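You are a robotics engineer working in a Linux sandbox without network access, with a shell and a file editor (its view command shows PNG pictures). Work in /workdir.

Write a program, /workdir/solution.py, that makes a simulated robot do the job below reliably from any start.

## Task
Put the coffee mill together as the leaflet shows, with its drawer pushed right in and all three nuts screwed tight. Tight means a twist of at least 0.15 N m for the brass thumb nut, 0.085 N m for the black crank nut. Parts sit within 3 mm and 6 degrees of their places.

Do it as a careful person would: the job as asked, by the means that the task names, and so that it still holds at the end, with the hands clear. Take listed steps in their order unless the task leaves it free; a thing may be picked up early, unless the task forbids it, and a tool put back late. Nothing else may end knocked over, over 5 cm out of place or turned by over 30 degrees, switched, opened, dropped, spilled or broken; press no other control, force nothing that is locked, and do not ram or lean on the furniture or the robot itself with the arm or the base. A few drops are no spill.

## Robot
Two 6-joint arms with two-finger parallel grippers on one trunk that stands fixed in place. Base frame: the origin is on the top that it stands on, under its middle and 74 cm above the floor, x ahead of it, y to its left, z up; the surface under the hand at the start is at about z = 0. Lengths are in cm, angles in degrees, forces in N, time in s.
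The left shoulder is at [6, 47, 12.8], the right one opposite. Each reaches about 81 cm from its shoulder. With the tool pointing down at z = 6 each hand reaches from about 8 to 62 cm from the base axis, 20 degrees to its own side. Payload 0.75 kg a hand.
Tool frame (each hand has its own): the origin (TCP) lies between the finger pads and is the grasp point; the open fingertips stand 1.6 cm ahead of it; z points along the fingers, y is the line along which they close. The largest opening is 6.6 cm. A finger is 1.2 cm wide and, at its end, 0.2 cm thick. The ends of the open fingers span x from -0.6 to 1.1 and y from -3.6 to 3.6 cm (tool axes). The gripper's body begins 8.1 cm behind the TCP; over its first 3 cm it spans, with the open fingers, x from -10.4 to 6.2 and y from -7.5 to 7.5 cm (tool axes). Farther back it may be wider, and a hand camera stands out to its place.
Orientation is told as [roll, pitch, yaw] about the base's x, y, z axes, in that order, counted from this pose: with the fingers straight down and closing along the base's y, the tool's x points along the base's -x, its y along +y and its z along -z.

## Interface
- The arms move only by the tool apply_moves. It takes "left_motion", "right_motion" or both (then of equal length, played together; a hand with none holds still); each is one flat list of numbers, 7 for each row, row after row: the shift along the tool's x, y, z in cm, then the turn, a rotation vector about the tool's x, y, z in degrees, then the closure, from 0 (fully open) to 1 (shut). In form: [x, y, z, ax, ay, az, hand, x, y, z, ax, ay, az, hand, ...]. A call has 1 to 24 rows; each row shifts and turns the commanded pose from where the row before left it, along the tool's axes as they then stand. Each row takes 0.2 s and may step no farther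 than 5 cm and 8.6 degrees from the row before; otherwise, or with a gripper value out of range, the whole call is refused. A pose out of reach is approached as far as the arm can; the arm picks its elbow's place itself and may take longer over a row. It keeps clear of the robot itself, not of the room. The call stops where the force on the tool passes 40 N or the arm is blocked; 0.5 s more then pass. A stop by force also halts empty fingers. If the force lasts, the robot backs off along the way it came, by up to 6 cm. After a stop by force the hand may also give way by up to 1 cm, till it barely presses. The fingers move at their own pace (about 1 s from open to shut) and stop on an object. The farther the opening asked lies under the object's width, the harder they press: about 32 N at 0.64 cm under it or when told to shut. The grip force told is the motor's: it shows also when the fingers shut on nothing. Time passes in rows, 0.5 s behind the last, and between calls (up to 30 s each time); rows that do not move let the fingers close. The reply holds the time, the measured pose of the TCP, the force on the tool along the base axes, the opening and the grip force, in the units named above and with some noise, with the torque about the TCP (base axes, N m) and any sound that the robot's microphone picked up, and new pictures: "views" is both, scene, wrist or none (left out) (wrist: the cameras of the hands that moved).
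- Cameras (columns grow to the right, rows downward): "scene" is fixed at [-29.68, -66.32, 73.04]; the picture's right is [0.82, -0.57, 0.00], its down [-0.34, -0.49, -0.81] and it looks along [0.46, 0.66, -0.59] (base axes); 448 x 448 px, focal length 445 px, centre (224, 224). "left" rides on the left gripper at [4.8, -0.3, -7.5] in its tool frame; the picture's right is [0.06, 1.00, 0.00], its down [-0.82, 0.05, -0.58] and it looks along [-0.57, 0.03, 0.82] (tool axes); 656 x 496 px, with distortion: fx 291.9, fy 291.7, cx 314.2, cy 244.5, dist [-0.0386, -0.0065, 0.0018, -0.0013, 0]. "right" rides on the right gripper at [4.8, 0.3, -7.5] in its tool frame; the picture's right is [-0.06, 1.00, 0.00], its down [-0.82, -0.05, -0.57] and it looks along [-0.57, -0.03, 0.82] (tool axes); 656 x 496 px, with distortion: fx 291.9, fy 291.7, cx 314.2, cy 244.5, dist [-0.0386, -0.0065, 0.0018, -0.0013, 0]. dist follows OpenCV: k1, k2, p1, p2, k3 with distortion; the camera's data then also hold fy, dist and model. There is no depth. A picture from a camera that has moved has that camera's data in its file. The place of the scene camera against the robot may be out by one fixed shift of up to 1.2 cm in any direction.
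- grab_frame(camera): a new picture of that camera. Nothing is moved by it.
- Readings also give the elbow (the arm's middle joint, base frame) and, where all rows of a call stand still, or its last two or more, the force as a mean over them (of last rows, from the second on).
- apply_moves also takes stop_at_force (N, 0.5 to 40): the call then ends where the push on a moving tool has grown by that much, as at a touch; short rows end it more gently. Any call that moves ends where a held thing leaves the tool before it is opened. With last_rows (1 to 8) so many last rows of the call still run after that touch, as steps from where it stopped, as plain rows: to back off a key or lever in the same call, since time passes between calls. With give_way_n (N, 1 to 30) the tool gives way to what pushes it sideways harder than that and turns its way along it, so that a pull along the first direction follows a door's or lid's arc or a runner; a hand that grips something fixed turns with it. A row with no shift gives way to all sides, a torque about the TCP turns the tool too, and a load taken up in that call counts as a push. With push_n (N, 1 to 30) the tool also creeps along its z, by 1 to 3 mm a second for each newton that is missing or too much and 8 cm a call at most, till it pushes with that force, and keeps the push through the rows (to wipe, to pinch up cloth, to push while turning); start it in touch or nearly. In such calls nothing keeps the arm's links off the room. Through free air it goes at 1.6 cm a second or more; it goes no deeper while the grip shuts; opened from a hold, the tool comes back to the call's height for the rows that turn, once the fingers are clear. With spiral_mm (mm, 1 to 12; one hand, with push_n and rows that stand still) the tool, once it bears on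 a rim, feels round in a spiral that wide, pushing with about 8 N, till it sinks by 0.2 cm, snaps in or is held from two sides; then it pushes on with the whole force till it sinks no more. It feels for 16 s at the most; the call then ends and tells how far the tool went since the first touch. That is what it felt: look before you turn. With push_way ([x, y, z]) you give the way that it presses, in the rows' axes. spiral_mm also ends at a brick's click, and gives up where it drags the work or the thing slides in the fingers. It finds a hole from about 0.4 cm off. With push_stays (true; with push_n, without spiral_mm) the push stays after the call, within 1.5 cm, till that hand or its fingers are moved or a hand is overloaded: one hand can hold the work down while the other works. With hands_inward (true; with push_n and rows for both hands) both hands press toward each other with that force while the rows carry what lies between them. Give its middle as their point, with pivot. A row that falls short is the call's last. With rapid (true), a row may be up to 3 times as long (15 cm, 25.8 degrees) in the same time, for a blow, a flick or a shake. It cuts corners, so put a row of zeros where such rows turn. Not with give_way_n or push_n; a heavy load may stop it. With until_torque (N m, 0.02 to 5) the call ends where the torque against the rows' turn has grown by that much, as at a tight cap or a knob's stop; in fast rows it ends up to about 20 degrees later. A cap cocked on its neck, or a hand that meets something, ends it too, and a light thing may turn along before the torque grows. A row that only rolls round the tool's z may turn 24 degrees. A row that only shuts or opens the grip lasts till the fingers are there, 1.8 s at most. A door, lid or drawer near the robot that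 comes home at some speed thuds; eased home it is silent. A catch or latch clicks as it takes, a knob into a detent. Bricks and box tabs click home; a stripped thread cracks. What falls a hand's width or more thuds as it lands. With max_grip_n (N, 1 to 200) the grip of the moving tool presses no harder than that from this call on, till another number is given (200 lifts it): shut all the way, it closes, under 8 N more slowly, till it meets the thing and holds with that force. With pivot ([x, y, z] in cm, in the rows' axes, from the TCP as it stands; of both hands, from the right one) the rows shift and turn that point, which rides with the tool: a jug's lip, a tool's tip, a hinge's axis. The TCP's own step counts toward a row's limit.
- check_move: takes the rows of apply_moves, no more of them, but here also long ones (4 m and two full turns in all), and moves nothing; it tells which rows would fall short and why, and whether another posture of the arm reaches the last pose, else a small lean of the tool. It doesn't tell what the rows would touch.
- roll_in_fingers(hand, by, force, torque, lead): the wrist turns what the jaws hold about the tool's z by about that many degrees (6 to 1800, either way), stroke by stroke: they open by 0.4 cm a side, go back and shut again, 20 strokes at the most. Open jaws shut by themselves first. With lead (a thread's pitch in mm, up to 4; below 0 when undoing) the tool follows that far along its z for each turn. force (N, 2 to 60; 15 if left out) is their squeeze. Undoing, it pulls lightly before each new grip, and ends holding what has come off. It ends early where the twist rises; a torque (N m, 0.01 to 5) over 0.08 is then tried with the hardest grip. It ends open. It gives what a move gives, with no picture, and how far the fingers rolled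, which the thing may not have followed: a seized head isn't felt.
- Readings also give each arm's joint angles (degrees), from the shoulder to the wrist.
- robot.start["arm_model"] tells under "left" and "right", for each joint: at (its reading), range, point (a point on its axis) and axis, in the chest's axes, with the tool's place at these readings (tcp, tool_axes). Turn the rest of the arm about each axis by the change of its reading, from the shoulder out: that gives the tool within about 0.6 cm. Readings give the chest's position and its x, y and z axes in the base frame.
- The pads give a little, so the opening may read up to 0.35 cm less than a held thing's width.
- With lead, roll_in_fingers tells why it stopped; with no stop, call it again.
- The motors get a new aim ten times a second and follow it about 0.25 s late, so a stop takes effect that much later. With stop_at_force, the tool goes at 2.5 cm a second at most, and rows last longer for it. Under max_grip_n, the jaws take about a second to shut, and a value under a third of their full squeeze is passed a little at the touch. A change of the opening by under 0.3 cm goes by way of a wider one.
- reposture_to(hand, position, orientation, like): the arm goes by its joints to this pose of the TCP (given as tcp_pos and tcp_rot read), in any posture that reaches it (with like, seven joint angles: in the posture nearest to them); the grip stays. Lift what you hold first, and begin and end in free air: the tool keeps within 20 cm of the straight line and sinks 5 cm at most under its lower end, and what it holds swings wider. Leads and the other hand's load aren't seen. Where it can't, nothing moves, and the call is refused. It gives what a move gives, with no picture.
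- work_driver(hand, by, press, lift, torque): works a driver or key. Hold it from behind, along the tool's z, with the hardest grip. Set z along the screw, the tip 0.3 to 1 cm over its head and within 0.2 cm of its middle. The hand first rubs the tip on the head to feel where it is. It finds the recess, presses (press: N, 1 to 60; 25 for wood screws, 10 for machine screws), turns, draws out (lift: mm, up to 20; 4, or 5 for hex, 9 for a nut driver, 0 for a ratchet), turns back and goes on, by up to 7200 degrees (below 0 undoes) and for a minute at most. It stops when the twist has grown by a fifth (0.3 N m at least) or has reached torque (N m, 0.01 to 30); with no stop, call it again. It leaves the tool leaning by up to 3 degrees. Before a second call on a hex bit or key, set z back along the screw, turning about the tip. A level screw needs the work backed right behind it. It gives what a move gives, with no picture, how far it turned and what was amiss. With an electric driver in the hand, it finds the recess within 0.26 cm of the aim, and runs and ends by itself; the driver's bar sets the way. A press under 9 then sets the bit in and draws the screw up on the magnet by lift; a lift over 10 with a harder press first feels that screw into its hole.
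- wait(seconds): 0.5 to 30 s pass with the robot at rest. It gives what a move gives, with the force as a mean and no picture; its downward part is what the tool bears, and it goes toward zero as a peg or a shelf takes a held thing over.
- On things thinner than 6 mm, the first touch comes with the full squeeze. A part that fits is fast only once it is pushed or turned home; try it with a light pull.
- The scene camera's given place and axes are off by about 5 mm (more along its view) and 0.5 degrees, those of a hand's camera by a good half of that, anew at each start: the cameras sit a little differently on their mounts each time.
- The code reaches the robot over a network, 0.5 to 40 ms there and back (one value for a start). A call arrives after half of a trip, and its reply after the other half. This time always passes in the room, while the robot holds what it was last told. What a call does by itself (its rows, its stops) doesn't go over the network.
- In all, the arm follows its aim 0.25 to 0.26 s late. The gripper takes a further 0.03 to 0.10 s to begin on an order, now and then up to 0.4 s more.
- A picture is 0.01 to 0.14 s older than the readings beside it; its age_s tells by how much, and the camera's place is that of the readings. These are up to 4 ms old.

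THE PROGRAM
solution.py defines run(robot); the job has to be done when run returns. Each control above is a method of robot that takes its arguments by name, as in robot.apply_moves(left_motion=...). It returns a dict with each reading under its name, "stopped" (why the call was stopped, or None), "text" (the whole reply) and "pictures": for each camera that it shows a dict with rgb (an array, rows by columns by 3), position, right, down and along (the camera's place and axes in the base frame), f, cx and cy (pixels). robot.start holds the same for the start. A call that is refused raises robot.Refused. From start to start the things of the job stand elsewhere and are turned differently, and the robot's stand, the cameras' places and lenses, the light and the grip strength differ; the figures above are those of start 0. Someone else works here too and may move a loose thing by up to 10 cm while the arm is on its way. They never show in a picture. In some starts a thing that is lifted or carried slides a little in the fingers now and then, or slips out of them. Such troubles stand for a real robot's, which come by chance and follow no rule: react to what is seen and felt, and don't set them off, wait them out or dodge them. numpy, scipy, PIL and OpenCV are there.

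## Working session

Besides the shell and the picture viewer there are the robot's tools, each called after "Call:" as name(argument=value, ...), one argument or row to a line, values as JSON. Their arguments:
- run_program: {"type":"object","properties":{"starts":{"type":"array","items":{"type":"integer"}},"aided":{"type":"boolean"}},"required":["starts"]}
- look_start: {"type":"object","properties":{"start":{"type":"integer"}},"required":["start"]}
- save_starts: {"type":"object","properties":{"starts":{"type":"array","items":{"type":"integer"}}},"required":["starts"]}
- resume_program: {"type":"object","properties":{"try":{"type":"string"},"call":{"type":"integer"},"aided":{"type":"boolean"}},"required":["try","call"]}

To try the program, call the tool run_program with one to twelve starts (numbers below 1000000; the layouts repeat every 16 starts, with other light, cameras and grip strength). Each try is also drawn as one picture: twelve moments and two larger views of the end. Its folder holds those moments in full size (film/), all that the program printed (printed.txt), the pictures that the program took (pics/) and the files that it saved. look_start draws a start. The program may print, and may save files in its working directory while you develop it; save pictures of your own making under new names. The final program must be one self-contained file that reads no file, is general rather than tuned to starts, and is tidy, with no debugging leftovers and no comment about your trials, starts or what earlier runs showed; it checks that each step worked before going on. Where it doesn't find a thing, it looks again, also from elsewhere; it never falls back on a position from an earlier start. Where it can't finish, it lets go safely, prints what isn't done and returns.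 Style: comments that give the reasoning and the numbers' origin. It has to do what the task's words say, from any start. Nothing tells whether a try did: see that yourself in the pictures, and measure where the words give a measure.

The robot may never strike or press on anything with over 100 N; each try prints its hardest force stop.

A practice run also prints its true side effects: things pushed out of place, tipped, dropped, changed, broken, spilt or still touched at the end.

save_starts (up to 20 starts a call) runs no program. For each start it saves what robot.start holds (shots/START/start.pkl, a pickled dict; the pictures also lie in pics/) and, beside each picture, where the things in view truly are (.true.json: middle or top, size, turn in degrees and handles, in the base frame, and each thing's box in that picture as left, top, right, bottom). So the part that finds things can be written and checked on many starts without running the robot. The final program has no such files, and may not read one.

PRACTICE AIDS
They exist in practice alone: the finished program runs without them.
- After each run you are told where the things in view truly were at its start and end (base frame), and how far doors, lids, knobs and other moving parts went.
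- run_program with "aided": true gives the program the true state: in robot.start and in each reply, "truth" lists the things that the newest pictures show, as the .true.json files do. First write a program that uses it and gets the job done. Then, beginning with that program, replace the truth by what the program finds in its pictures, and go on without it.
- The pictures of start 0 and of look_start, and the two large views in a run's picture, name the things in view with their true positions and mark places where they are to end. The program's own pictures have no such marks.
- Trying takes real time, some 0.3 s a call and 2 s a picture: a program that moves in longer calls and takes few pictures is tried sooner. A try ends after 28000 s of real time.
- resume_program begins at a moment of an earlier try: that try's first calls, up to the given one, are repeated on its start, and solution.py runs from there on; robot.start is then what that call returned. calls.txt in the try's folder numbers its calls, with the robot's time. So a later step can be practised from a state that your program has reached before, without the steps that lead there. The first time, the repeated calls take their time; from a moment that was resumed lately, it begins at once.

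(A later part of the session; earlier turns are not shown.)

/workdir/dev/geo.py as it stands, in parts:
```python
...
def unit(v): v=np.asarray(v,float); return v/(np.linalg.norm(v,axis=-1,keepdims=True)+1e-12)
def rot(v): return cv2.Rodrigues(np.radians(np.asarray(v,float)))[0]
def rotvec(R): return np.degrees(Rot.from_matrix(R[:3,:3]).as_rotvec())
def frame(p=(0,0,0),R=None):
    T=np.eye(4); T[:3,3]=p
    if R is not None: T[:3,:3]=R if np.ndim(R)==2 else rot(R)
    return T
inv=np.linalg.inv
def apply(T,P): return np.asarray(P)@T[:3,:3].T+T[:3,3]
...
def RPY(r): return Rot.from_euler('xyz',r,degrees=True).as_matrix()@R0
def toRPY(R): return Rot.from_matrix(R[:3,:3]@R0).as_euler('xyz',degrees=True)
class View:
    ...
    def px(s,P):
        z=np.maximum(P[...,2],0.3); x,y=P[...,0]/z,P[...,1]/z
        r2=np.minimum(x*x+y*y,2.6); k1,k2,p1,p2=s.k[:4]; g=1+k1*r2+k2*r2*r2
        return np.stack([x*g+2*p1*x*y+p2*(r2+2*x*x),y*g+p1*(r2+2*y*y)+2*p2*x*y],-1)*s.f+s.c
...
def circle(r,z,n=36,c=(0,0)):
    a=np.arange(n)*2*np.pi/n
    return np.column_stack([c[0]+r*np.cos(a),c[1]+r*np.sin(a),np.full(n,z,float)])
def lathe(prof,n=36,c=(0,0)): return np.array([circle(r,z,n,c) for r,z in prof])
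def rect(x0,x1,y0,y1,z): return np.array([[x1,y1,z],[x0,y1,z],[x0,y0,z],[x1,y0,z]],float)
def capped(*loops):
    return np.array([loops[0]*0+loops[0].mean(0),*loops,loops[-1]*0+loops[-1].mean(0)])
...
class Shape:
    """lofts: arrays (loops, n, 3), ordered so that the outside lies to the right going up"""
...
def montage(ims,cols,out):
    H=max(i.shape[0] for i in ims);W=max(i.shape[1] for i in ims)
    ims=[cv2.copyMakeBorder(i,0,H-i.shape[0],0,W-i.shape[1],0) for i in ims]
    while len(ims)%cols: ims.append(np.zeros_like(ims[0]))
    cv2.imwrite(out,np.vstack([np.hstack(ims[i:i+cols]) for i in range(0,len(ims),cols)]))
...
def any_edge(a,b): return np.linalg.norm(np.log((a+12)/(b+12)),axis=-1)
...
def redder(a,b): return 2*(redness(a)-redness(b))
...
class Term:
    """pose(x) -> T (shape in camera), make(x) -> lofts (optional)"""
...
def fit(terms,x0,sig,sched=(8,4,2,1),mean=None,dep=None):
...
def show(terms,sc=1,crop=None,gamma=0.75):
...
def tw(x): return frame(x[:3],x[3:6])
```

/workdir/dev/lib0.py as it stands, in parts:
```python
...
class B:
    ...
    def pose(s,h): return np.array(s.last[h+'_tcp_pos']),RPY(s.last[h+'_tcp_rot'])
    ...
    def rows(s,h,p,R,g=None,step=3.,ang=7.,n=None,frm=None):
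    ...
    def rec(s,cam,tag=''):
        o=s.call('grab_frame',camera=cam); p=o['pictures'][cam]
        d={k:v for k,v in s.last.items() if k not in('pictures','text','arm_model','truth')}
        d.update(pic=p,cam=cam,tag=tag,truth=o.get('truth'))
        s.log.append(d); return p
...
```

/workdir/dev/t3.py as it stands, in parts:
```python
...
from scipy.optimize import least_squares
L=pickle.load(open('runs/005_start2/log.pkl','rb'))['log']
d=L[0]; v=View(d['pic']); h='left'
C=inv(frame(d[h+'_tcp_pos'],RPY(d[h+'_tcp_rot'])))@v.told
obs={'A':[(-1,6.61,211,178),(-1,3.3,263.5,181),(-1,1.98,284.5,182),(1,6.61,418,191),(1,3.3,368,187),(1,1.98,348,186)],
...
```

View /workdir/tmp/m.png

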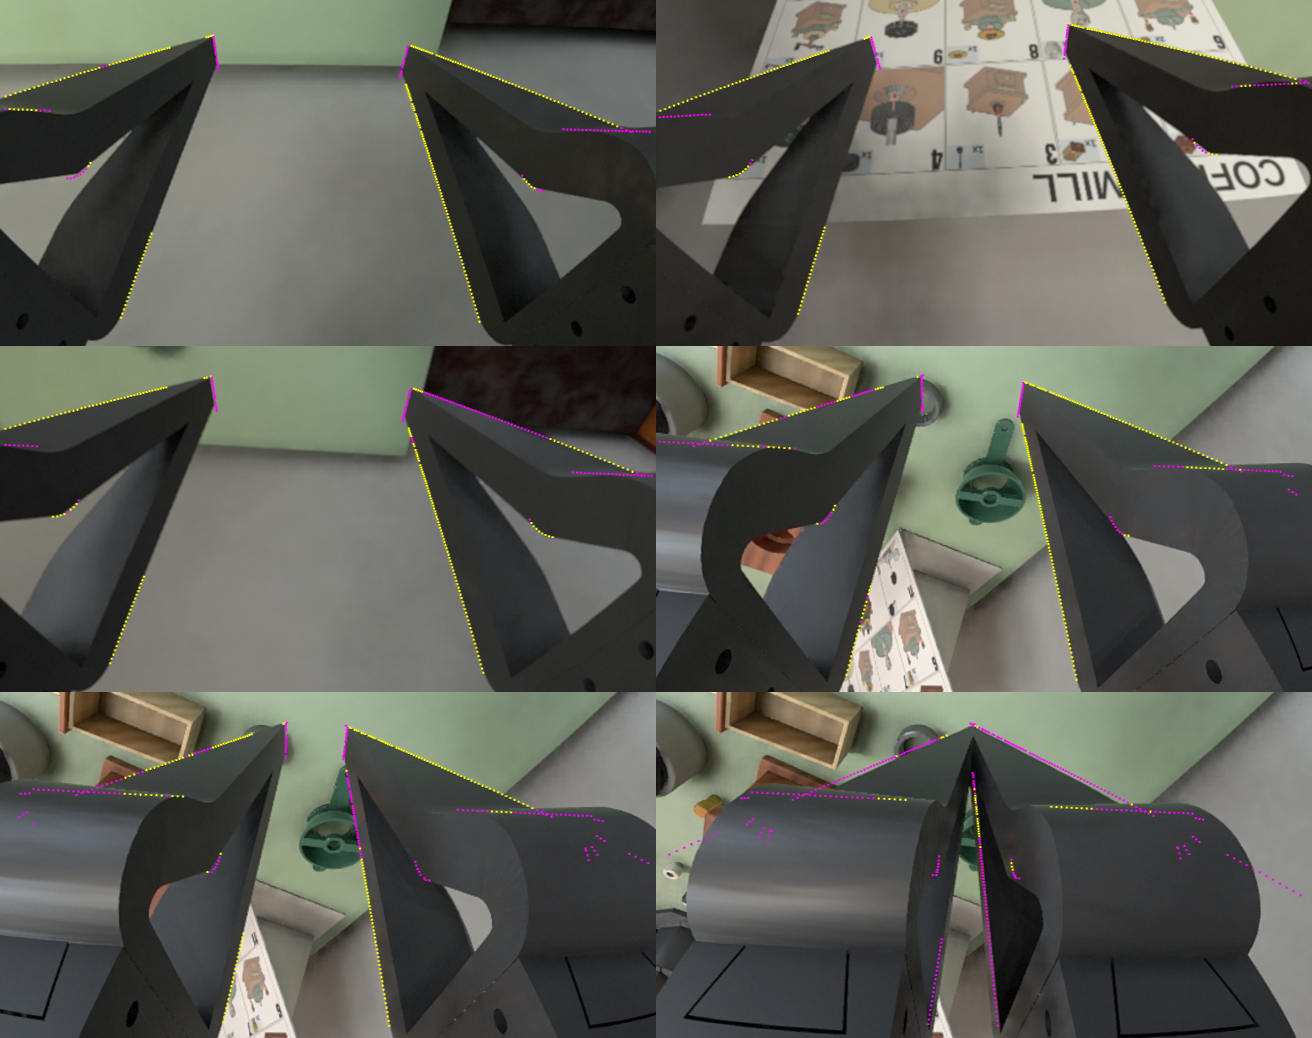

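```bash
cd /workdir; cat >> dev/geo.py <<'EOF'
class Wire:
    """segments (from, to, outward direction)"""
    def __init__(s,segs,n=24):
        s.V=np.array([p for g in segs for p in g[:2]],float); k=np.repeat(np.arange(len(segs)),n)
        s.a,s.b,s.tag=2*k,2*k+1,k; s.t=np.tile((np.arange(n)+0.5)/n,len(segs))[:,None]
        s.P=s.V[s.a]*(1-s.t)+s.V[s.b]*s.t; s.D=unit(s.V[s.b]-s.V[s.a]); s.n1=s.n2=np.array([g[2] for g in segs],float)[k]
    def outline(s,T,others=()): return np.arange(len(s.P)),np.ones(len(s.P),bool)
class WTerm(Term):
    def look(s,x,reach):
        mk,s.make=s.make,None; s.shape=Wire(mk(x)); Term.look(s,x,reach); s.make=mk
    def shift(s,x):
        return ((s.v.px(apply(s.pose(x),Wire(s.make(x)).P[s.i]))-s.u)*s.n).sum(1)
EOF
cat > dev/t4.py <<'EOF'
import sys; sys.path.insert(0,'dev')
from geo import *
import pickle
L=pickle.load(open('runs/005_start2/log.pkl','rb'))['log']
def finger(p,w,s):
    xa,xb,zt,yt,xo0,yo0,xo1,yo1,xb1,yi1,fx,fy,fz,gx,gz=p
    A,B=np.array([xa,yt,zt]),np.array([xb,yt,zt]); A2=np.array([xo0,yo0,1.5]); J=np.array([xo1,yo1,-3.]); D=np.array([xb1,yi1,-4.5])
    F=np.array([fx,fy,fz]); E=np.array([gx,0.3+(fy-0.3)*(gz+1)/(fz+1),gz])
    m=np.array([1,s,1]); o=np.array([0,w/2,0])
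    segs=[(A*.9+B*.1,B*.9+A*.1,(0,-1,0)),(A2,J,(1,0,0)),(B*.97+D*.03,D,(-1,-1,0))]
    if w>6: segs+=[(F*.9+E*.1,E,(-1,0,0))]
    return [((a+o)*m,(b+o)*m,np.array(c)*m) for a,b,c in segs]
p0=[0.95,-.05,1.5,0.02,0.95,0.15,1.9,1.8,-1.9,.62,1.15,.63,-4.6,0.9,-3.4]
views=[]
for i in range(16):
    d=pickle.load(open(f'shots/{i}/start.pkl','rb'))
    for h in('left','right'): views.append((d,h,d['pictures'][h],(i,h)))
for k in list(range(5))+list(range(20,25)): views.append((L[k],L[k]['cam'],L[k]['pic'],(2,L[k]['cam'])))
keys=sorted({v[3] for v in views}); n=len(p0)
terms=[];dep=[];Cs={}
for d,h,pic,key in views:
    v=View(pic); C=inv(frame(d[h+'_tcp_pos'],RPY(d[h+'_tcp_rot'])))@v.told; o=n+6*keys.index(key); w=d[h+'_width']
    C=Cs.setdefault(key,C)
    t=WTerm(v,None,lambda x,C=C,o=o:inv(frame(x[o:o+3])@C@frame((0,0,0),x[o+3:o+6])),kind=darker,inner=None,make=lambda x,w=w:finger(x[:n],w,1)+finger(x[:n],w,-1),w=1 if w>6 else 3)
    terms.append(t); dep.append(list(range(n))+list(range(o,o+6)))
x0=np.r_[p0,np.zeros(6*len(keys))]; sig=np.r_[np.full(n,0.4),np.tile([.2,.2,.2,.25,.25,.25],len(keys))]
x,cov=fit(terms,x0,sig,(12,8,5,3,2,1,0.7,.7),dep=dep)
print(x[:n].round(3).tolist()); print(np.sqrt(np.diag(cov))[:n+6]); X=x[n:].reshape(-1,6); print(X.mean(0),X.std(0)); print(X[:8])
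print(np.array([t.hit.mean() for t in terms])); print(np.array([t.res[t.hit].std() for t in terms]))
for h in('left','right'):
    A=np.array([Cs[k][:3,3] for k in keys if k[1]==h]); B=np.array([Cs[k][:3,3]+X[keys.index(k),:3] for k in keys if k[1]==h]); print(h,'told',A.mean(0),A.std(0),'true',B.mean(0),B.std(0))
print(np.linalg.norm(X[:,:3],axis=1))
montage([show([terms[k]],1,(0,150,656,496)) for k in(0,3,34,36)],2,'tmp/m.png')
EOF
time python3 dev/t4.py
```

```text
[0.949, -0.13, 1.576, -0.001, 0.882, 0.21, 1.767, 2.224, -2.341, 0.618, 0.979, 0.802, -4.601, 0.779, -3.416]
[0.4  0.04 0.04 0.   0.04 0.04 0.04 0.03 0.04 0.   0.08 0.06 0.39 0.08 0.39 0.04 0.02 0.04 0.1  0.11 0.05]
[ 0.01  0.01 -0.   -0.    0.1   0.06] [0.22 0.22 0.29 0.15 0.16 0.21]
[[ 0.29  0.12  0.02 -0.18  0.2   0.49]
 [ 0.01  0.02  0.06 -0.2   0.11 -0.04]
 [-0.04 -0.12  0.21 -0.08  0.25 -0.1 ]
 [-0.08 -0.02  0.11  0.03  0.15  0.38]
 [-0.17  0.04  0.31  0.21 -0.01  0.02]
 [-0.29 -0.23  0.23  0.02 -0.05  0.17]
 [ 0.35 -0.02 -0.12 -0.13  0.05 -0.29]
 [-0.17  0.11 -0.16  0.28 -0.06  0.09]]
[0.93 0.88 0.94 0.93 0.77 0.94 0.86 0.91 0.83 0.91 0.84 0.9  0.83 0.91 0.75 0.92 0.87 0.95 0.87 0.93 0.95 0.94 0.9  0.94 0.91 0.92 0.8  0.92 0.92 0.92 0.89 0.91 0.89 0.91 0.91 0.85 0.88 0.79 0.79
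 0.81 0.85 0.8 ]
[0.16 0.24 0.13 0.24 0.2  0.36 0.17 0.19 0.16 0.28 0.15 0.13 0.14 0.25 0.21 0.2  0.12 0.21 0.13 0.22 0.17 0.17 0.18 0.29 0.14 0.21 0.27 0.22 0.2  0.21 0.34 0.22 0.23 0.28 0.2  0.2  0.23 0.38 0.19
 0.25 0.28 0.18]
left told [ 4.76 -0.3  -7.48] [0.03 0.03 0.01] true [ 4.79 -0.23 -7.5 ] [0.21 0.22 0.26]
right told [ 4.75  0.29 -7.62] [0.04 0.02 0.02] true [ 4.74  0.25 -7.6 ] [0.21 0.21 0.3 ]
[0.32 0.06 0.25 0.14 0.36 0.44 0.37 0.27 0.25 0.3  0.13 0.5  0.46 0.12 0.31 0.58 0.48 0.25 0.37 0.3  0.42 0.16 0.25 0.62 0.39 0.79 0.38 0.49 0.53 0.22 0.89 0.67]
real	0m11.211s
user	0m13.035s
sys	0m0.748s
```

View /workdir/tmp/m.png

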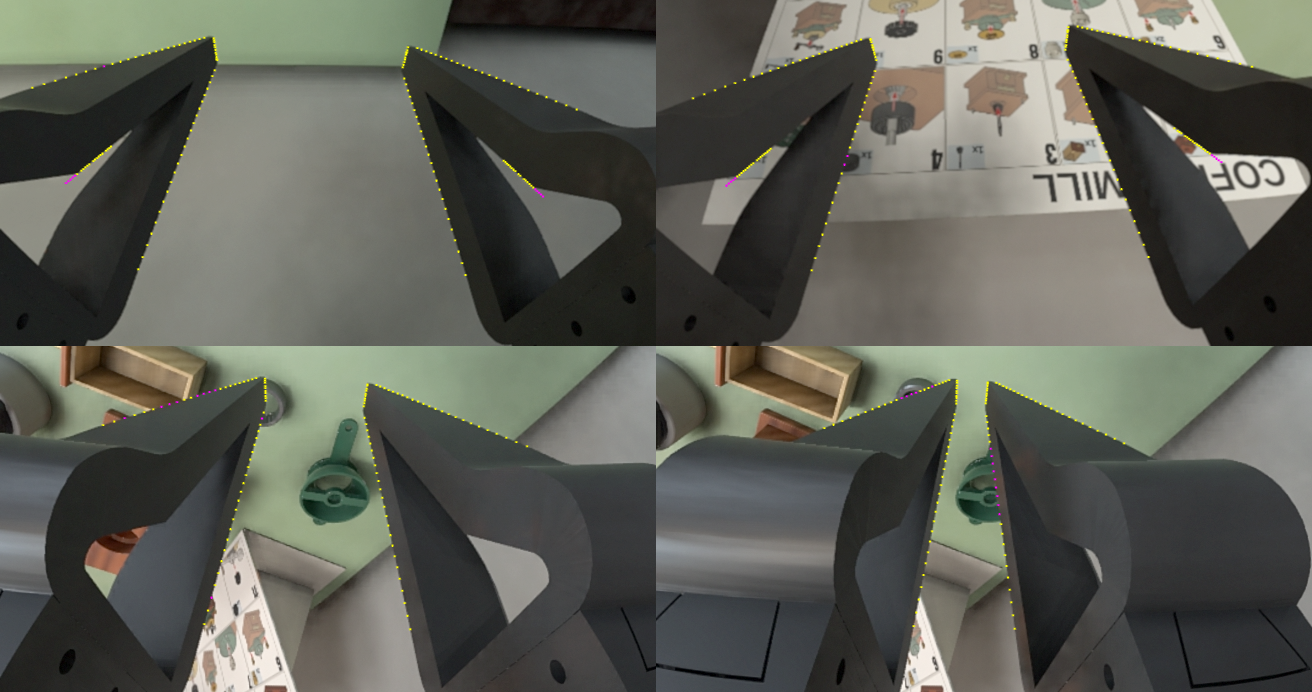

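```bash
cd /workdir; cat > dev/hand.py <<'EOF'
from geo import *
import pickle
def finger_wire(w):
    segs=[]
    for s in(1,-1):
        for a,b,c in(((0.8,0,1.576),(-.02,0,1.576),(0,-1,0)),((.882,.21,1.5),(1.767,2.224,-3),(1,0,0)),((-.196,.018,1.394),(-2.341,.618,-4.5),(-1,-1,0)),((.93,.76,-4.31),(.779,.637,-3.416),(-1,0,0))):
            m=np.array([1,s,1]); o=np.array([0,w/2,0]); segs.append(((np.array(a)+o)*m,(np.array(b)+o)*m,np.array(c)*m))
    return Wire(segs)
def finger_solid(w,e=0.06):
    ring=lambda xa,xb,yi,yo,z:rect(xb-e,xa+e,yi-e,yo+e,z)
    A=capped(ring(2.4,-3.1,.8,3.3,-6.5),ring(.9,-.13,0,.18,1.58+e))
    pr=np.array([(1.85,-3.7),(2.3,-4.0),(2.75,-4.6),(2.85,-5.3),(2.6,-6),(3.2,-7.2),(0,-7.2),(0,-3.7)])
    B=capped(*[np.column_stack([pr[:,0],np.full(len(pr),y),pr[:,1]]) for y in(.55,2.6)])
    out=[]
    for M in(A,B):
        M=M+[0,w/2,0]; out+=[M,(M*[1,-1,1])[:,::-1]]
    return Shape(out,9)
def tool_of(d,h): return frame(d[h+'_tcp_pos'],RPY(d[h+'_tcp_rot']))
def calib(d,h,pic):
    v=View(pic); C=inv(tool_of(d,h))@v.told; f=lambda x:frame(x[:3])@C@frame((0,0,0),x[3:])
    t=Term(v,finger_wire(d[h+'_width']),lambda x:inv(f(x)),kind=darker)
    x,_=fit([t],np.zeros(6),[.3,.3,.3,.2,.2,.2],(14,8,5,3,2,1,.7))
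    return C,f(x)
def load(run,start):
    D=pickle.load(open(f'runs/{run}/log.pkl','rb')); s=pickle.load(open(f'shots/{start}/start.pkl','rb'))
    cal={h:calib(s,h,s['pictures'][h]) for h in('left','right')}
    for d in D['log']:
        h=d['cam']
        if h=='scene': continue
        d['v']=View(d['pic']); d['C']=cal[h][1]; d['tool']=d['v'].told@inv(cal[h][0]); d['camT']=d['tool']@d['C']; d['fing']=((finger_solid(d[h+'_width']),inv(d['C'])),)
    return D['log'],D['arm_model']
def rrect(hx,hy,r,z,k=4):
    a=(np.arange(4)[:,None]*90+np.linspace(0,90,k)).ravel()*np.pi/180; q=np.repeat([[1,1],[-1,1],[-1,-1],[1,-1]],k,0)
    return np.column_stack([q[:,0]*(hx-r)+r*np.cos(a),q[:,1]*(hy-r)+r*np.sin(a),np.full(len(a),z)])
EOF
cat > dev/t5.py <<'EOF'
import sys; sys.path.insert(0,'dev')
from hand import *
def case(p):
    a,zt,zb,c,tp,b,r1,z1,r2,z2,r3,s,rs,rc=p
    hole=lambda r,z:circle(r,z,48)
    sq=lambda h,r,z:rrect(h,h,r,z,12)
    top=np.array([sq(a,rc,zb)*[0,0,1]+[0,0,-3],sq(b-.5,rc,zb-3),sq(b-.5,rc,zb),sq(a,rc,zb),sq(a,rc,zt-c),sq(a-c,rc-c,zt),hole(r1,zt),hole(r1,z1),hole(r2,z1),hole(r2,z2),hole(r3,z2),hole(r3,z2-.5),hole(0,z2-.5)])
    return [top,capped(sq(7.5,rc,0),sq(7.5,rc,tp-.2),sq(7.3,rc-.2,tp)),np.array([rect(-b,b,-b,b,tp),rect(-b,b,-b,b,zb)]),
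      lathe([(rs,zt),(rs,11.6),(rs-.1,11.7),(0,11.7)],12,(-s,s)),lathe([(rs,zt),(rs,11.6),(rs-.1,11.7),(0,11.7)],12,(s,-s))]
if __name__=='__main__':
    p0=[7.1,10,8.8,.1,1,6.4,2.45,8.6,1.8,7.2,.4,5.6,.3,.4]; n=len(p0)
    A,am=load('004_start2',2); B,am0=load('004_start0',0)
    for d in A: d['cs']=frame((18.5,-3,0)); d['st']=2
    for d in B: d['cs']=frame((18.5,2,0)); d['st']=0
    D=A+B; sh=Shape(case(p0),.2)
    P=lambda d,x:inv(d['tool']@tw(x)@d['C'])@d['cs']
    for d in D:
        t=Term(d['v'],sh,lambda x:P(d,x),lambda x:d['fing'],kind=lambda a,b:np.maximum(redder(a,b),0),inner=None)
        d['x'],_=fit([t],np.zeros(6),[.7]*3+[3]*3,(14,10,6,4,3))
        t.inner=any_edge; d['x'],_=fit([t],d['x'],[.7]*3+[3]*3,(3,2))
    S=D[::2]
    terms=[Term(d['v'],sh,lambda x,d=d,o=n+6*k:P(d,x[o:o+6]),lambda x,d=d:d['fing'],make=lambda x:case(x[:n])) for k,d in enumerate(S)]
    for t in terms: t.pitch=.3
    dep=[list(range(n))+list(range(n+6*k,n+6*k+6)) for k in range(len(S))]
    x,cov=fit(terms,np.r_[p0,np.concatenate([d['x'] for d in S])],np.r_[[.5]*n,([1]*3+[4]*3)*len(S)],(4,3,2,1.5,1,.8),dep=dep)
    print(x[:n].round(3).tolist()); print(np.sqrt(np.diag(cov))[:n+6].round(3).tolist()); print(np.array([t.hit.mean() for t in terms]))
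    montage([show([terms[k]],1.3,(60,0,600,400)) for k in(0,3,9,15)],2,'tmp/m.png')
EOF
time python3 dev/t5.py
```

```text
[7.087, 9.95, 9.945, 0.0, 0.764, 6.369, 2.49, 8.592, 1.696, 7.41, 0.448, 5.608, 0.294, 0.407]
[0.008, 0.011, 0.029, 0.004, 0.039, 0.008, 0.003, 0.013, 0.003, 0.015, 0.003, 0.006, 0.002, 0.014, 0.03, 0.025, 0.024, 0.152, 0.176, 0.081]
[0.65 0.87 0.86 0.84 0.83 0.52 0.85 0.74 0.87 0.85 0.91 0.9  0.9  0.89 0.85 0.86 0.81 0.83 0.83 0.83 0.91 0.91 0.49 0.83 0.85 0.84 0.88 0.87 0.91 0.92 0.91 0.84]
real	0m42.587s
user	1m18.227s
sys	0m1.705s
```

View /workdir/tmp/m.png

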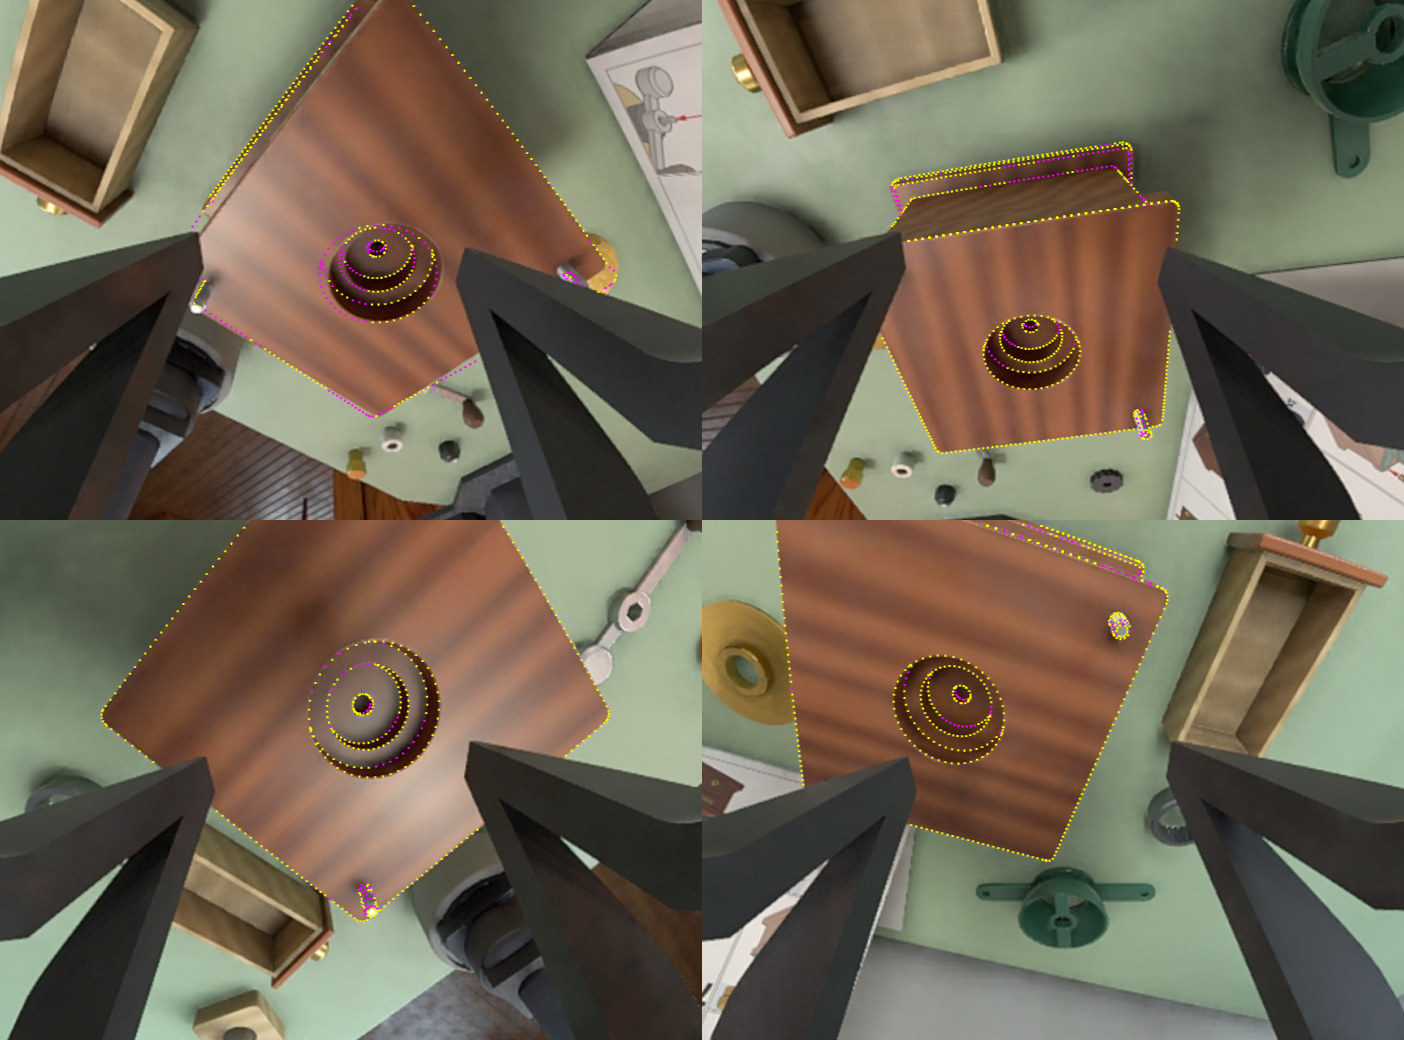

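```bash
cd /workdir; cat > dev/t6.py <<'EOF'
import sys; sys.path.insert(0,'dev')
from hand import *
from t5 import case
p0=[7.1,10,8.6,.03,.8,6.4,2.5,8.6,1.7,7.4,.45,5.6,.3,.4]
sh=Shape(case(p0),.25)
P=lambda d,x:inv(d['tool']@tw(x)@d['C'])@d['cs']
out={}
for run,st,cs in(('004_start2',2,(18.5,-3,0)),('004_start0',0,(18.5,2,0))):
    D,am=load(run,st); rng=np.random.default_rng(0); prev=np.zeros(6)
    for d in D:
        d['cs']=frame(cs); best=None
        for k in range(5):
            t=Term(d['v'],sh,lambda x:P(d,x),lambda x:d['fing'],kind=lambda a,b:np.maximum(redder(a,b),0)+0.3*any_edge(a,b))
            x0=prev if k==0 else prev+rng.normal(size=6)*([.3]*3+[1.5]*3)
            x,cov=fit([t],x0,[.7]*3+[3]*3,(12,8,5,3,2,1,.8) if k!=0 else (5,3,2,1,.8),mean=np.zeros(6))
            if best is None or t.hit.mean()>best[0]: best=(t.hit.mean(),x,cov)
            if best[0]>.8: break
        prev=best[1]; T=d['tool']@tw(best[1]); d['true']=T
        e=np.r_[T[:3,3]-d['tool'][:3,3],rotvec(T[:3,:3]@d['tool'][:3,:3].T)]
        if st==2 : print(st,d['cam'][0],'%.2f'%best[0],'tool',best[1],'world',e,'yaw %.0f'%toRPY(T)[2])
        out.setdefault((st,d['cam']),[]).append(dict(q=d[d['cam']+'_joint angles'],tool=d['tool'],true=T,cov=best[2],hit=best[0],F=d[d['cam']+'_wrist_force'],M=d[d['cam']+'_ft_torque'],am=am[d['cam']]))
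pickle.dump(out,open('tmp/err.pkl','wb'))
EOF
time python3 dev/t6.py
```

```text
2 l 0.89 tool [ 0.39 -0.19  0.03  0.82  0.14  1.74] world [ 0.17  0.4  -0.06  0.68  0.32 -1.78] yaw -141
2 l 0.89 tool [ 0.37 -0.14  0.04  0.93  0.12  1.8 ] world [ 0.2   0.34 -0.04  0.94  0.41 -1.75] yaw -142
2 l 0.88 tool [ 0.41 -0.15 -0.05  0.9  -0.02  1.76] world [ 0.22  0.38 -0.02  0.61  0.3  -1.86] yaw -142
2 l 0.86 tool [ 0.42 -0.21  0.03  0.74  0.1   1.84] world [ 0.18  0.43  0.03  0.68  0.61 -1.76] yaw -142
2 l 0.83 tool [ 0.34  0.15 -0.05  0.86  0.67  1.79] world [ 0.21  0.31 -0.    0.53  0.61 -1.94] yaw -102
2 l 0.83 tool [ 0.33  0.19 -0.    0.71  0.73  1.81] world [ 0.24  0.29  0.04  0.83  0.79 -1.73] yaw -102
2 l 0.81 tool [0.37 0.16 0.03 0.73 0.75 1.74] world [ 0.22  0.34 -0.03  0.94  0.55 -1.71] yaw -102
2 l 0.82 tool [ 0.36  0.17 -0.04  0.77  0.73  1.82] world [ 0.23  0.32  0.02  0.77  0.62 -1.86] yaw -102
2 l 0.81 tool [ 0.13  0.39 -0.01  0.19  1.09  1.7 ] world [ 0.28  0.31  0.01  0.92  0.63 -1.69] yaw -62
2 l 0.83 tool [0.14 0.42 0.03 0.14 1.   1.79] world [ 0.29  0.33  0.01  1.01  0.63 -1.68] yaw -62
2 l 0.82 tool [0.12 0.43 0.03 0.29 1.05 1.77] world [ 0.31  0.32 -0.    0.95  0.73 -1.69] yaw -61
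2 l 0.80 tool [ 0.15  0.39 -0.07  0.24  1.02  1.74] world [ 0.26  0.33  0.03  0.63  0.62 -1.83] yaw -62
2 l 0.84 tool [-0.1   0.36  0.05 -0.75  0.59  1.7 ] world [ 0.22  0.3  -0.05  1.01  0.23 -1.65] yaw -22
2 l 0.81 tool [-0.05  0.16 -0.05 -1.22  0.5   1.69] world [ 0.09  0.14  0.06  1.47  0.06 -1.55] yaw -21
2 l 0.72 tool [-0.44  0.5   0.02 -0.32  1.51  1.98] world [ 0.59  0.32 -0.05  0.62  1.49 -1.93] yaw -22
2 l 0.76 tool [-0.17  0.29 -0.04 -0.78  0.76  1.76] world [ 0.26  0.21  0.02  0.91  0.44 -1.8 ] yaw -22
2 r 0.90 tool [-0.74 -0.24 -0.02  1.89 -0.45  0.17] world [-0.41  0.66  0.    1.73 -0.87 -0.18] yaw 140
2 r 0.90 tool [-0.65 -0.29 -0.09  1.67 -1.18  0.16] world [-0.32  0.65  0.04  2.04 -0.16 -0.14] yaw 141
2 r 0.89 tool [-0.79 -0.2  -0.04  1.93 -0.44  0.17] world [-0.47  0.66 -0.1   1.75 -0.94  0.05] yaw 140
2 r 0.92 tool [-0.68 -0.26  0.06  1.85 -0.64  0.23] world [-0.37  0.63 -0.02  1.78 -0.68 -0.48] yaw 140
2 r 0.92 tool [-0.81  0.17  0.    0.77 -1.26  0.01] world [-0.3   0.77  0.05  1.37 -0.54 -0.07] yaw 100
2 r 0.91 tool [-0.82  0.24 -0.03  0.8  -1.49  0.2 ] world [-0.38  0.76  0.06  1.6  -0.52 -0.23] yaw 100
2 r 0.93 tool [-1.03  0.17  0.04  0.58 -0.33  0.11] world [-0.35  0.99  0.08  0.42 -0.5  -0.18] yaw 100
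2 r 0.91 tool [-0.74  0.24 -0.03  0.95 -1.65 -0.04] world [-0.36  0.69 -0.04  1.79 -0.65  0.13] yaw 100
2 r 0.93 tool [-0.38  0.73 -0.07 -0.07 -2.11  0.26] world [-0.44  0.69  0.03  1.88 -1.   -0.15] yaw 60
2 r 0.90 tool [-0.43  0.73 -0.03  0.02 -1.92  0.3 ] world [-0.42  0.73 -0.05  1.67 -1.   -0.16] yaw 60
2 r 0.92 tool [-0.38  0.73 -0.02 -0.01 -2.11  0.29] world [-0.44  0.7   0.02  1.82 -1.06 -0.32] yaw 60
2 r 0.94 tool [-0.4   0.67 -0.07 -0.29 -2.01  0.22] world [-0.39  0.68  0.02  1.88 -0.77 -0.2 ] yaw 60
2 r 0.90 tool [ 0.13  0.79 -0.04 -1.28 -1.44  0.23] world [-0.39  0.7   0.06  1.7  -0.9  -0.29] yaw 20
2 r 0.89 tool [ 0.2   0.78 -0.12 -1.43 -1.55  0.09] world [-0.46  0.64  0.17  1.88 -0.95 -0.08] yaw 20
2 r 0.86 tool [ 0.19  0.83 -0.07 -1.33 -1.5   0.04] world [-0.46  0.72 -0.03  1.74 -0.96  0.19] yaw 20
2 r 0.93 tool [ 0.11  0.78  0.07 -1.22 -1.5   0.03] world [-0.38  0.7  -0.03  1.64 -1.   -0.24] yaw 20
real	0m17.040s
user	0m30.829s
sys	0m0.681s
```

```bash
cd /workdir; cat > dev/kin.py <<'EOF'
from geo import *
class Kin:
    def __init__(s,am,chest=(0,0,12.81)):
        k=[0,1,3,4,5,6]; s.at=np.array(am['at'])[k]; s.pt=np.array(am['point'])[k]+chest; s.ax=unit(np.array(am['axis'])[k]); s.rng=np.array(am['range'])[k]
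        u,_,v=np.linalg.svd(np.array(am['tool_axes']).T); s.T0=frame(np.array(am['tcp'])+chest,u@v)
    def fk(s,q):
        T=np.eye(4); pts=[];axs=[]
        for p,a,d in zip(s.pt,s.ax,np.asarray(q)-s.at):
            pts.append(apply(T,p)); axs.append(T[:3,:3]@a); R=rot(a*d); T=T@frame(p-R@p,R)
        T=T@s.T0; pts,axs=np.array(pts),np.array(axs)
        J=np.vstack([np.cross(axs,T[:3,3]-pts).T*np.pi/180,axs.T])
        return T,J,pts,axs
    def ik(s,T,q,n=8):
        q=np.array(q,float)
        for i in range(n):
            A,J=s.fk(q)[:2]; e=err(T,A); q+=np.clip(np.linalg.solve(J.T@J+1e-6*np.eye(6),J.T@e),-25,25)
            if np.abs(e).max()<1e-3: break
        return q
def err(T,A): return np.r_[T[:3,3]-A[:3,3],rotvec(T[:3,:3]@A[:3,:3].T)]
EOF
cat > dev/t7.py <<'EOF'
import sys; sys.path.insert(0,'dev')
from kin import *
import pickle
out=pickle.load(open('tmp/err.pkl','rb'))
for key,D in out.items():
    K=Kin(D[0]['am']); rows=[];y=[];W=[];fe=[]
    for d in D:
        q=np.array(d['q'])[[0,1,3,4,5,6]]; fe.append(err(d['tool'],K.fk(q)[0])); q=K.ik(d['tool'],q); T,J,pts,axs=K.fk(q)
        if d['hit']<.78: continue
        Rb=np.kron(np.eye(2),d['tool'][:3,:3]); C=Rb@d['cov']@Rb.T+np.diag([.01]*3+[.03]*3)**2
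        tau=J.T@np.r_[np.array(d['F'])/100*180/np.pi,d['M']]
        rows.append((J,tau)); y.append(err(d['true'],d['tool'])); W.append(np.linalg.cholesky(np.linalg.inv(C)).T)
    print(key,'fk err',np.abs(fe).max(0),'mean err',np.mean(y,0),'sd',np.std(y,0))
    print('  tau range',np.abs([t for J,t in rows]).max(0))
    for name,f in(('offs',lambda J,t:J),('offs+xyz',lambda J,t:np.hstack([J,np.eye(6)[:,:3]])),('offs+xyz+play',lambda J,t:np.hstack([J,np.eye(6)[:,:3],J*t]))):
        A=[f(*r) for r in rows]; M=np.vstack([w@a for w,a in zip(W,A)]); b=np.concatenate([w@e for w,e in zip(W,y)])
        x=np.linalg.solve(M.T@M+np.eye(M.shape[1])/9,M.T@b); r=np.array([e-a@x for a,e in zip(A,y)])
        print('  ',name,x,'res',r.std(0),'chi %.2f'%(M@x-b).std())
EOF
time python3 dev/t7.py
```

```text
(2, 'left') fk err [0.07 0.09 0.06 0.15 0.15 0.11] mean err [ 0.22  0.32 -0.    0.86  0.51 -1.75] sd [0.05 0.06 0.03 0.23 0.2  0.1 ]
  tau range [0.77 2.41 4.15 0.22 2.79 0.03]
   offs [-0.39  0.04 -0.05  0.15  0.85 -2.1 ] res [0.06 0.06 0.03 0.14 0.18 0.05] chi 1.55
   offs+xyz [-0.15  0.11  0.06  0.18  0.71 -1.87  0.2   0.08  0.12] res [0.05 0.06 0.03 0.14 0.18 0.06] chi 1.47
   offs+xyz+play [-0.16  0.14  0.03  0.17  0.72 -1.89  0.18  0.08  0.12  0.01 -0.01  0.    0.05 -0.01 -0.07] res [0.06 0.06 0.03 0.14 0.17 0.06] chi 1.45
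(2, 'right') fk err [0.11 0.04 0.07 0.15 0.09 0.1 ] mean err [-0.4   0.71  0.01  1.67 -0.78 -0.15] sd [0.05 0.08 0.06 0.35 0.24 0.16]
  tau range [0.49 2.54 4.62 0.37 3.99 0.06]
   offs [ 0.86 -0.16  0.2  -0.42 -1.88  0.9 ] res [0.05 0.09 0.02 0.35 0.26 0.08] chi 2.12
   offs+xyz [-0.09 -0.22  0.21 -0.47 -1.89 -0.02 -0.8   0.21 -0.05] res [0.05 0.08 0.02 0.35 0.25 0.08] chi 1.64
   offs+xyz+play [-0.04 -0.12  0.15 -0.46 -1.92  0.02 -0.78  0.16  0.01 -0.04 -0.    0.   -0.13  0.   -0.06] res [0.05 0.08 0.02 0.35 0.25 0.08] chi 1.57
(0, 'left') fk err [0.1  0.09 0.07 0.17 0.13 0.14] mean err [-0.65 -0.63  0.27 -2.7   0.99 -2.99] sd [0.06 0.06 0.07 0.29 0.26 0.25]
  tau range [0.57 2.27 4.52 0.32 3.17 0.07]
   offs [ 0.32 -0.68  0.52  1.64 -2.09 -2.54] res [0.05 0.07 0.02 0.13 0.19 0.06] chi 2.76
   offs+xyz [-0.94 -0.42  0.06  1.51 -1.97 -3.73 -1.09 -0.14 -0.04] res [0.05 0.04 0.02 0.14 0.2  0.06] chi 1.63
   offs+xyz+play [-0.91 -0.48  0.13  1.51 -1.99 -3.71 -1.07 -0.16 -0.05  0.03 -0.01  0.01 -0.02 -0.01 -0.13] res [0.05 0.04 0.01 0.14 0.2  0.06] chi 1.59
(0, 'right') fk err [0.07 0.05 0.05 0.17 0.06 0.1 ] mean err [ 0.05 -0.23  0.05 -0.35  0.7  -0.86] sd [0.1  0.08 0.07 0.27 0.3  0.16]
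  tau range [0.98 2.51 4.96 0.27 4.21 0.07]
   offs [-0.43 -0.12  0.14  0.7   0.47  0.61] res [0.1  0.07 0.06 0.27 0.29 0.09] chi 2.30
   offs+xyz [-0.29 -0.32  0.09  0.71  0.6   0.74  0.12  0.01 -0.2 ] res [0.09 0.08 0.06 0.27 0.28 0.09] chi 2.23
   offs+xyz+play [-0.3  -0.35  0.14  0.7   0.58  0.72  0.11  0.02 -0.2   0.05 -0.    0.    0.03  0.   -0.83] res [0.09 0.08 0.06 0.27 0.29 0.08] chi 2.17
real	0m1.451s
user	0m1.465s
sys	0m0.157s
```

```bash
cd /workdir; cat > dev/t8.py <<'EOF'
import sys; sys.path.insert(0,'dev')
from hand import *
from kin import *
def hexl(af,z,n=36):
    a=np.arange(n)*2*np.pi/n; r=af/2/np.cos((a%(np.pi/3))-np.pi/6)
    return np.column_stack([r*np.cos(a),r*np.sin(a),np.full(n,z)])
def turn(L,deg): return L@rot((0,0,deg)).T
def ring(prof,n=36,c=(0,0)): return lathe(list(prof)+[prof[0]],n,c)
def burr(p):
    c,ri=p[:2]; return [ring([(ri,0),(2.4-c,0),(2.4,c),(2.4,2.2-c),(2.4-c,2.2),(ri,2.2)])]
def hopper(p):
    rf,tf,rb,rm,ri,w,te,rh,bw,zb,ro,rr,zo,rt,zl=p[:15]
    out=[ring([(rt,0),(rf,0),(rf,tf),(rb,tf),(rm,2.2),(4.2,4),(ri,4),(rm-.25,2.2),(rt,tf)],48),ring([(rr,zl),(ro,zl),(ro,zo),(rr,zo)])]
    for s in(0,180):
        out+=[turn(M,s) for M in(box(rf-.4,7.92-rh-.05,-w,w,0,te-.002),ring([(rh,0),(w,0),(w,te),(rh,te)],24,(7.92,0)),box(-bw,bw,ro-.25,ri,zb-.5,zb))]
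    return out
def cover(p):
    t,ro,ri,z=p[:4]; return [ring([(ri,0),(4.3,0),(4.3,t),(ro,z),(ro,1.2),(ri,1.2)],48)]
def collar(p):
    af,r,nd,ph=p[:4]; a=np.arange(72)*5.; rr=np.where(np.arange(72)%6==0,r-nd,r); o=lambda z:np.column_stack([rr*np.cos(np.radians(a+ph)),rr*np.sin(np.radians(a+ph)),np.full(72,z)])
    return [np.array([hexl(af,0,72),o(0),o(.9),hexl(af,.9,72),hexl(af,0,72)])]
def crank(p):
    af,rh,zh,w,za,xw,rw,zw,xk,rk,rk0,zk,rk2=p[:13]
    return [np.array([hexl(af,0),circle(rh,0),circle(rh,zh),hexl(af,zh),hexl(af,0)]),box(rh-.2,xk,-w,w,0,za),box(-xw,-rh+.2,-w,w,0,za),lathe([(0,0),(rw,0),(rw,zw-.2),(rw-.2,zw),(0,zw)],36,(-xw,0)),lathe([(0,0),(rk0,0),(rk0,.6),(rk,zk),(rk2,3.1),(0,3.1)],24,(xk,0))]
def bush(p):
    rs,zs,ri,c=p[:4]; return [ring([(ri,0),(rs,0),(rs,zs),(1.1,zs),(1.1,2-c),(1.1-c,2),(ri,2)])]
def tnut(p):
    rs,zs,r,c,zs2=p[:5]; return [lathe([(0,0),(rs,0),(rs,zs),(r,zs2),(r,2.65-c),(r-c,2.65),(0,2.65)])]
def cnut(p):
    r,z,r2=p[:3]; return [lathe([(0,0),(r,0),(r,z),(r2,1.8),(0,2.0)])]
def spindle(p):
    z0,r1,z1,rs,zh,af,zt,rt,b,zb,rc=p[:11]
    return [lathe([(0,z0),(1.55,z0),(1.55,z0+.4),(r1,z1),(rs,z1),(rs,zh),(af,zh),(af,zt),(rt,zt),(rt,12.55),(0,12.55)],24),capped(rrect(b,b,rc,0),rrect(b,b,rc,zb))]
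def drawer(p):
    w,l,h,t,tf,zf,rk,xk,zk,zb,tb=p[:11]
    return [np.array([rect(0,0,0,0,zb),rect(0,l,-w,w,zb),rect(0,l,-w,w,h),rect(tb,l-t,-w+t,w-t,h),rect(tb,l-t,-w+t,w-t,.5),rect(l/2,l/2,0,0,.5)]),box(-tf,0,-3.3,3.3,0,zf),
      lathe([(0,0),(.35,0),(.35,xk),(rk,xk),(rk,13-l),(0,13-l)],24)@rot((0,-90,0)).T+[0,0,zk]]
J={'burr':(burr,[.2,1.9],(25.4,14.4,0),[10,11,12]),
'hopper':(hopper,[3,.4,2.4,3.6,3.95,1.08,.4,.4,.6,3.6,1.2,.8,3.7,2.1,2.8],(38.1,8.9,-70),[6,7,8,9,10,12]),
'cover':(cover,[.2,1.7,1.2,.3],(17,-16.6,0),[26,27,28,32,33,44,46]),
'collar':(collar,[.9,1.8,.25,0],(23.4,-31.6,-65),[29,30,31]),
'crank':(crank,[.9,1.1,.7,.4,.4,3.3,1.3,1.2,6.6,1,.6,2.4,.8],(9.7-1.5*np.cos(np.radians(-76)),-19.9-1.5*np.sin(np.radians(-76)),-76),[32,33,34,44,45]),
'bush':(bush,[.75,1,.55,.1],(2.5,-23,0),[35,36,37,38,39]),
'tnut':(tnut,[.75,1.2,1.05,.15,1.4],(6.6,-5.8,0),[41,42,43,44,45,46]),
'cnut':(cnut,[1.1,1.3,.7],(4.9,-29.9,0),[38,39,40]),
'spindle':(spindle,[1.8,.9,4.2,.5,9.8,.48,11.4,.3,3.2,1.8,.6],(4.1,23.8,-113),[15,16,17,18,19]),
'drawer':(drawer,[2.8,10.3,4.2,.45,.5,4.7,.8,1.5,2.3,0,.45],(12.5-3.8*np.cos(np.radians(5)),11.9-3.8*np.sin(np.radians(5)),5),[0,13,14,15,16,18])}
if __name__=='__main__':
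  D,am=load('005_start2',2); off={'left':np.array([-0.39,0.04,-0.05,0.15,0.85,-2.1]),'right':np.array([0.86,-0.16,0.2,-0.42,-1.88,0.9])}
  for d in D:
    h=d['cam']; K=Kin(am[h]); q=K.ik(d['tool'],np.array(d[h+'_joint angles'])[[0,1,3,4,5,6]]); d['tool']=K.fk(q+off[h])[0]
  ims=[]
  for name in sys.argv[1:]:
    f,p0,(px,py,yaw),idx=J[name]; n=len(p0); sh=Shape(f(p0),.08); S=[D[i] for i in idx]
    def P(d,x,yw): return inv(d['tool']@d['C']@frame((0,0,0),x[3:6]))@frame(np.array([px,py,0])+x[:3],(0,0,yaw+yw))
    for d in S:
        best=None
        for s0 in[(0,0),(.4,0),(-.4,0),(0,.4),(0,-.4)]:
            t=Term(d['v'],sh,lambda x:P(d,x,0),lambda x:d['fing']); x,_=fit([t],np.r_[s0,np.zeros(4)],[.4,.4,.1,.2,.2,.3],(8,6,4,3,2),mean=np.zeros(6))
            if best is None or t.hit.mean()>best[0]: best=(t.hit.mean(),x)
        d['x']=best[1]
    terms=[Term(d['v'],sh,lambda x,d=d,o=n+1+6*k:P(d,x[o:o+6],x[n]),lambda x,d=d:d['fing'],make=lambda x:f(x[:n])) for k,d in enumerate(S)]
    for t in terms: t.pitch=.08
    dep=[list(range(n+1))+list(range(n+1+6*k,n+7+6*k)) for k in range(len(S))]
    x,cov=fit(terms,np.r_[p0,0,np.concatenate([d['x'] for d in S])],np.r_[[.3]*n,3,[.4,.4,.1,.2,.2,.3]*len(S)],(5,4,3,2,1.5,1,.8),dep=dep,mean=np.r_[p0,np.zeros(1+6*len(S))])
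    print(name,x[:n+1].round(2).tolist()); print('   sd',np.sqrt(np.diag(cov))[:n].round(2).tolist(),'hit',np.array([t.hit.mean() for t in terms])); print('   mean shift',x[n+1:].reshape(-1,6).mean(0))
    for t in terms[:5]:
        u=t.now; sc=min(3,330/(np.ptp(u,axis=0).max()+24)); ims.append(show([t],sc,'auto'))
  montage(ims,5,'tmp/m.png')
EOF
time python3 dev/t8.py burr hopper cover collar crank drawer
```

```text
burr [0.14, 1.89, 0.07]
   sd [0.0, 0.0] hit [0.84 0.87 0.86]
   mean shift [-0.05  0.03  0.06 -0.02  0.04  0.06]
hopper [3.38, 0.01, 2.58, 3.78, 3.9, 1.1, 0.41, 0.37, 0.6, 3.99, 0.87, 0.86, 3.98, 2.49, 3.27, 0.37]
   sd [0.01, 0.01, 0.02, 0.01, 0.0, 0.0, 0.01, 0.01, 0.0, 0.01, 0.0, 0.01, 0.01, 0.0, 0.01] hit [0.82 0.71 0.74 0.82 0.7  0.73]
   mean shift [-0.05  0.11  0.04  0.14  0.01  0.01]
cover [0.25, 1.64, 1.15, 0.21, -0.09]
   sd [0.01, 0.0, 0.0, 0.02] hit [0.86 0.79 0.86 0.84 0.94 0.79 0.79]
   mean shift [ 0.18 -0.07 -0.   -0.03 -0.01 -0.06]
collar [1.01, 1.88, 0.3, 0.03, -0.2]
   sd [0.01, 0.01, 0.01, 0.29] hit [0.65 0.77 0.81]
   mean shift [ 0.4   0.12  0.   -0.02  0.06  0.08]
crank [1.05, 1.13, 0.17, 0.43, 0.41, 3.6, 1.29, 1.19, 6.61, 0.96, 0.62, 2.4, 0.86, 0.53]
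   sd [0.01, 0.01, 0.02, 0.0, 0.02, 0.01, 0.01, 0.02, 0.03, 0.01, 0.02, 0.06, 0.01] hit [0.69 0.68 0.76 0.74 0.72]
   mean shift [ 0.23 -0.3  -0.   -0.02 -0.01 -0.04]
drawer [2.78, 10.44, 4.32, 0.38, 0.02, 4.74, 0.66, 1.18, 1.81, 0.15, 0.47, 0.05]
   sd [0.0, 0.02, 0.01, 0.0, 0.01, 0.03, 0.02, 0.02, 0.04, 0.02, 0.01] hit [0.9  0.89 0.89 0.96 0.92 0.96]
   mean shift [-0.31 -0.09 -0.05  0.01  0.04  0.02]
real	0m47.205s
user	1m15.463s
sys	0m1.293s
```

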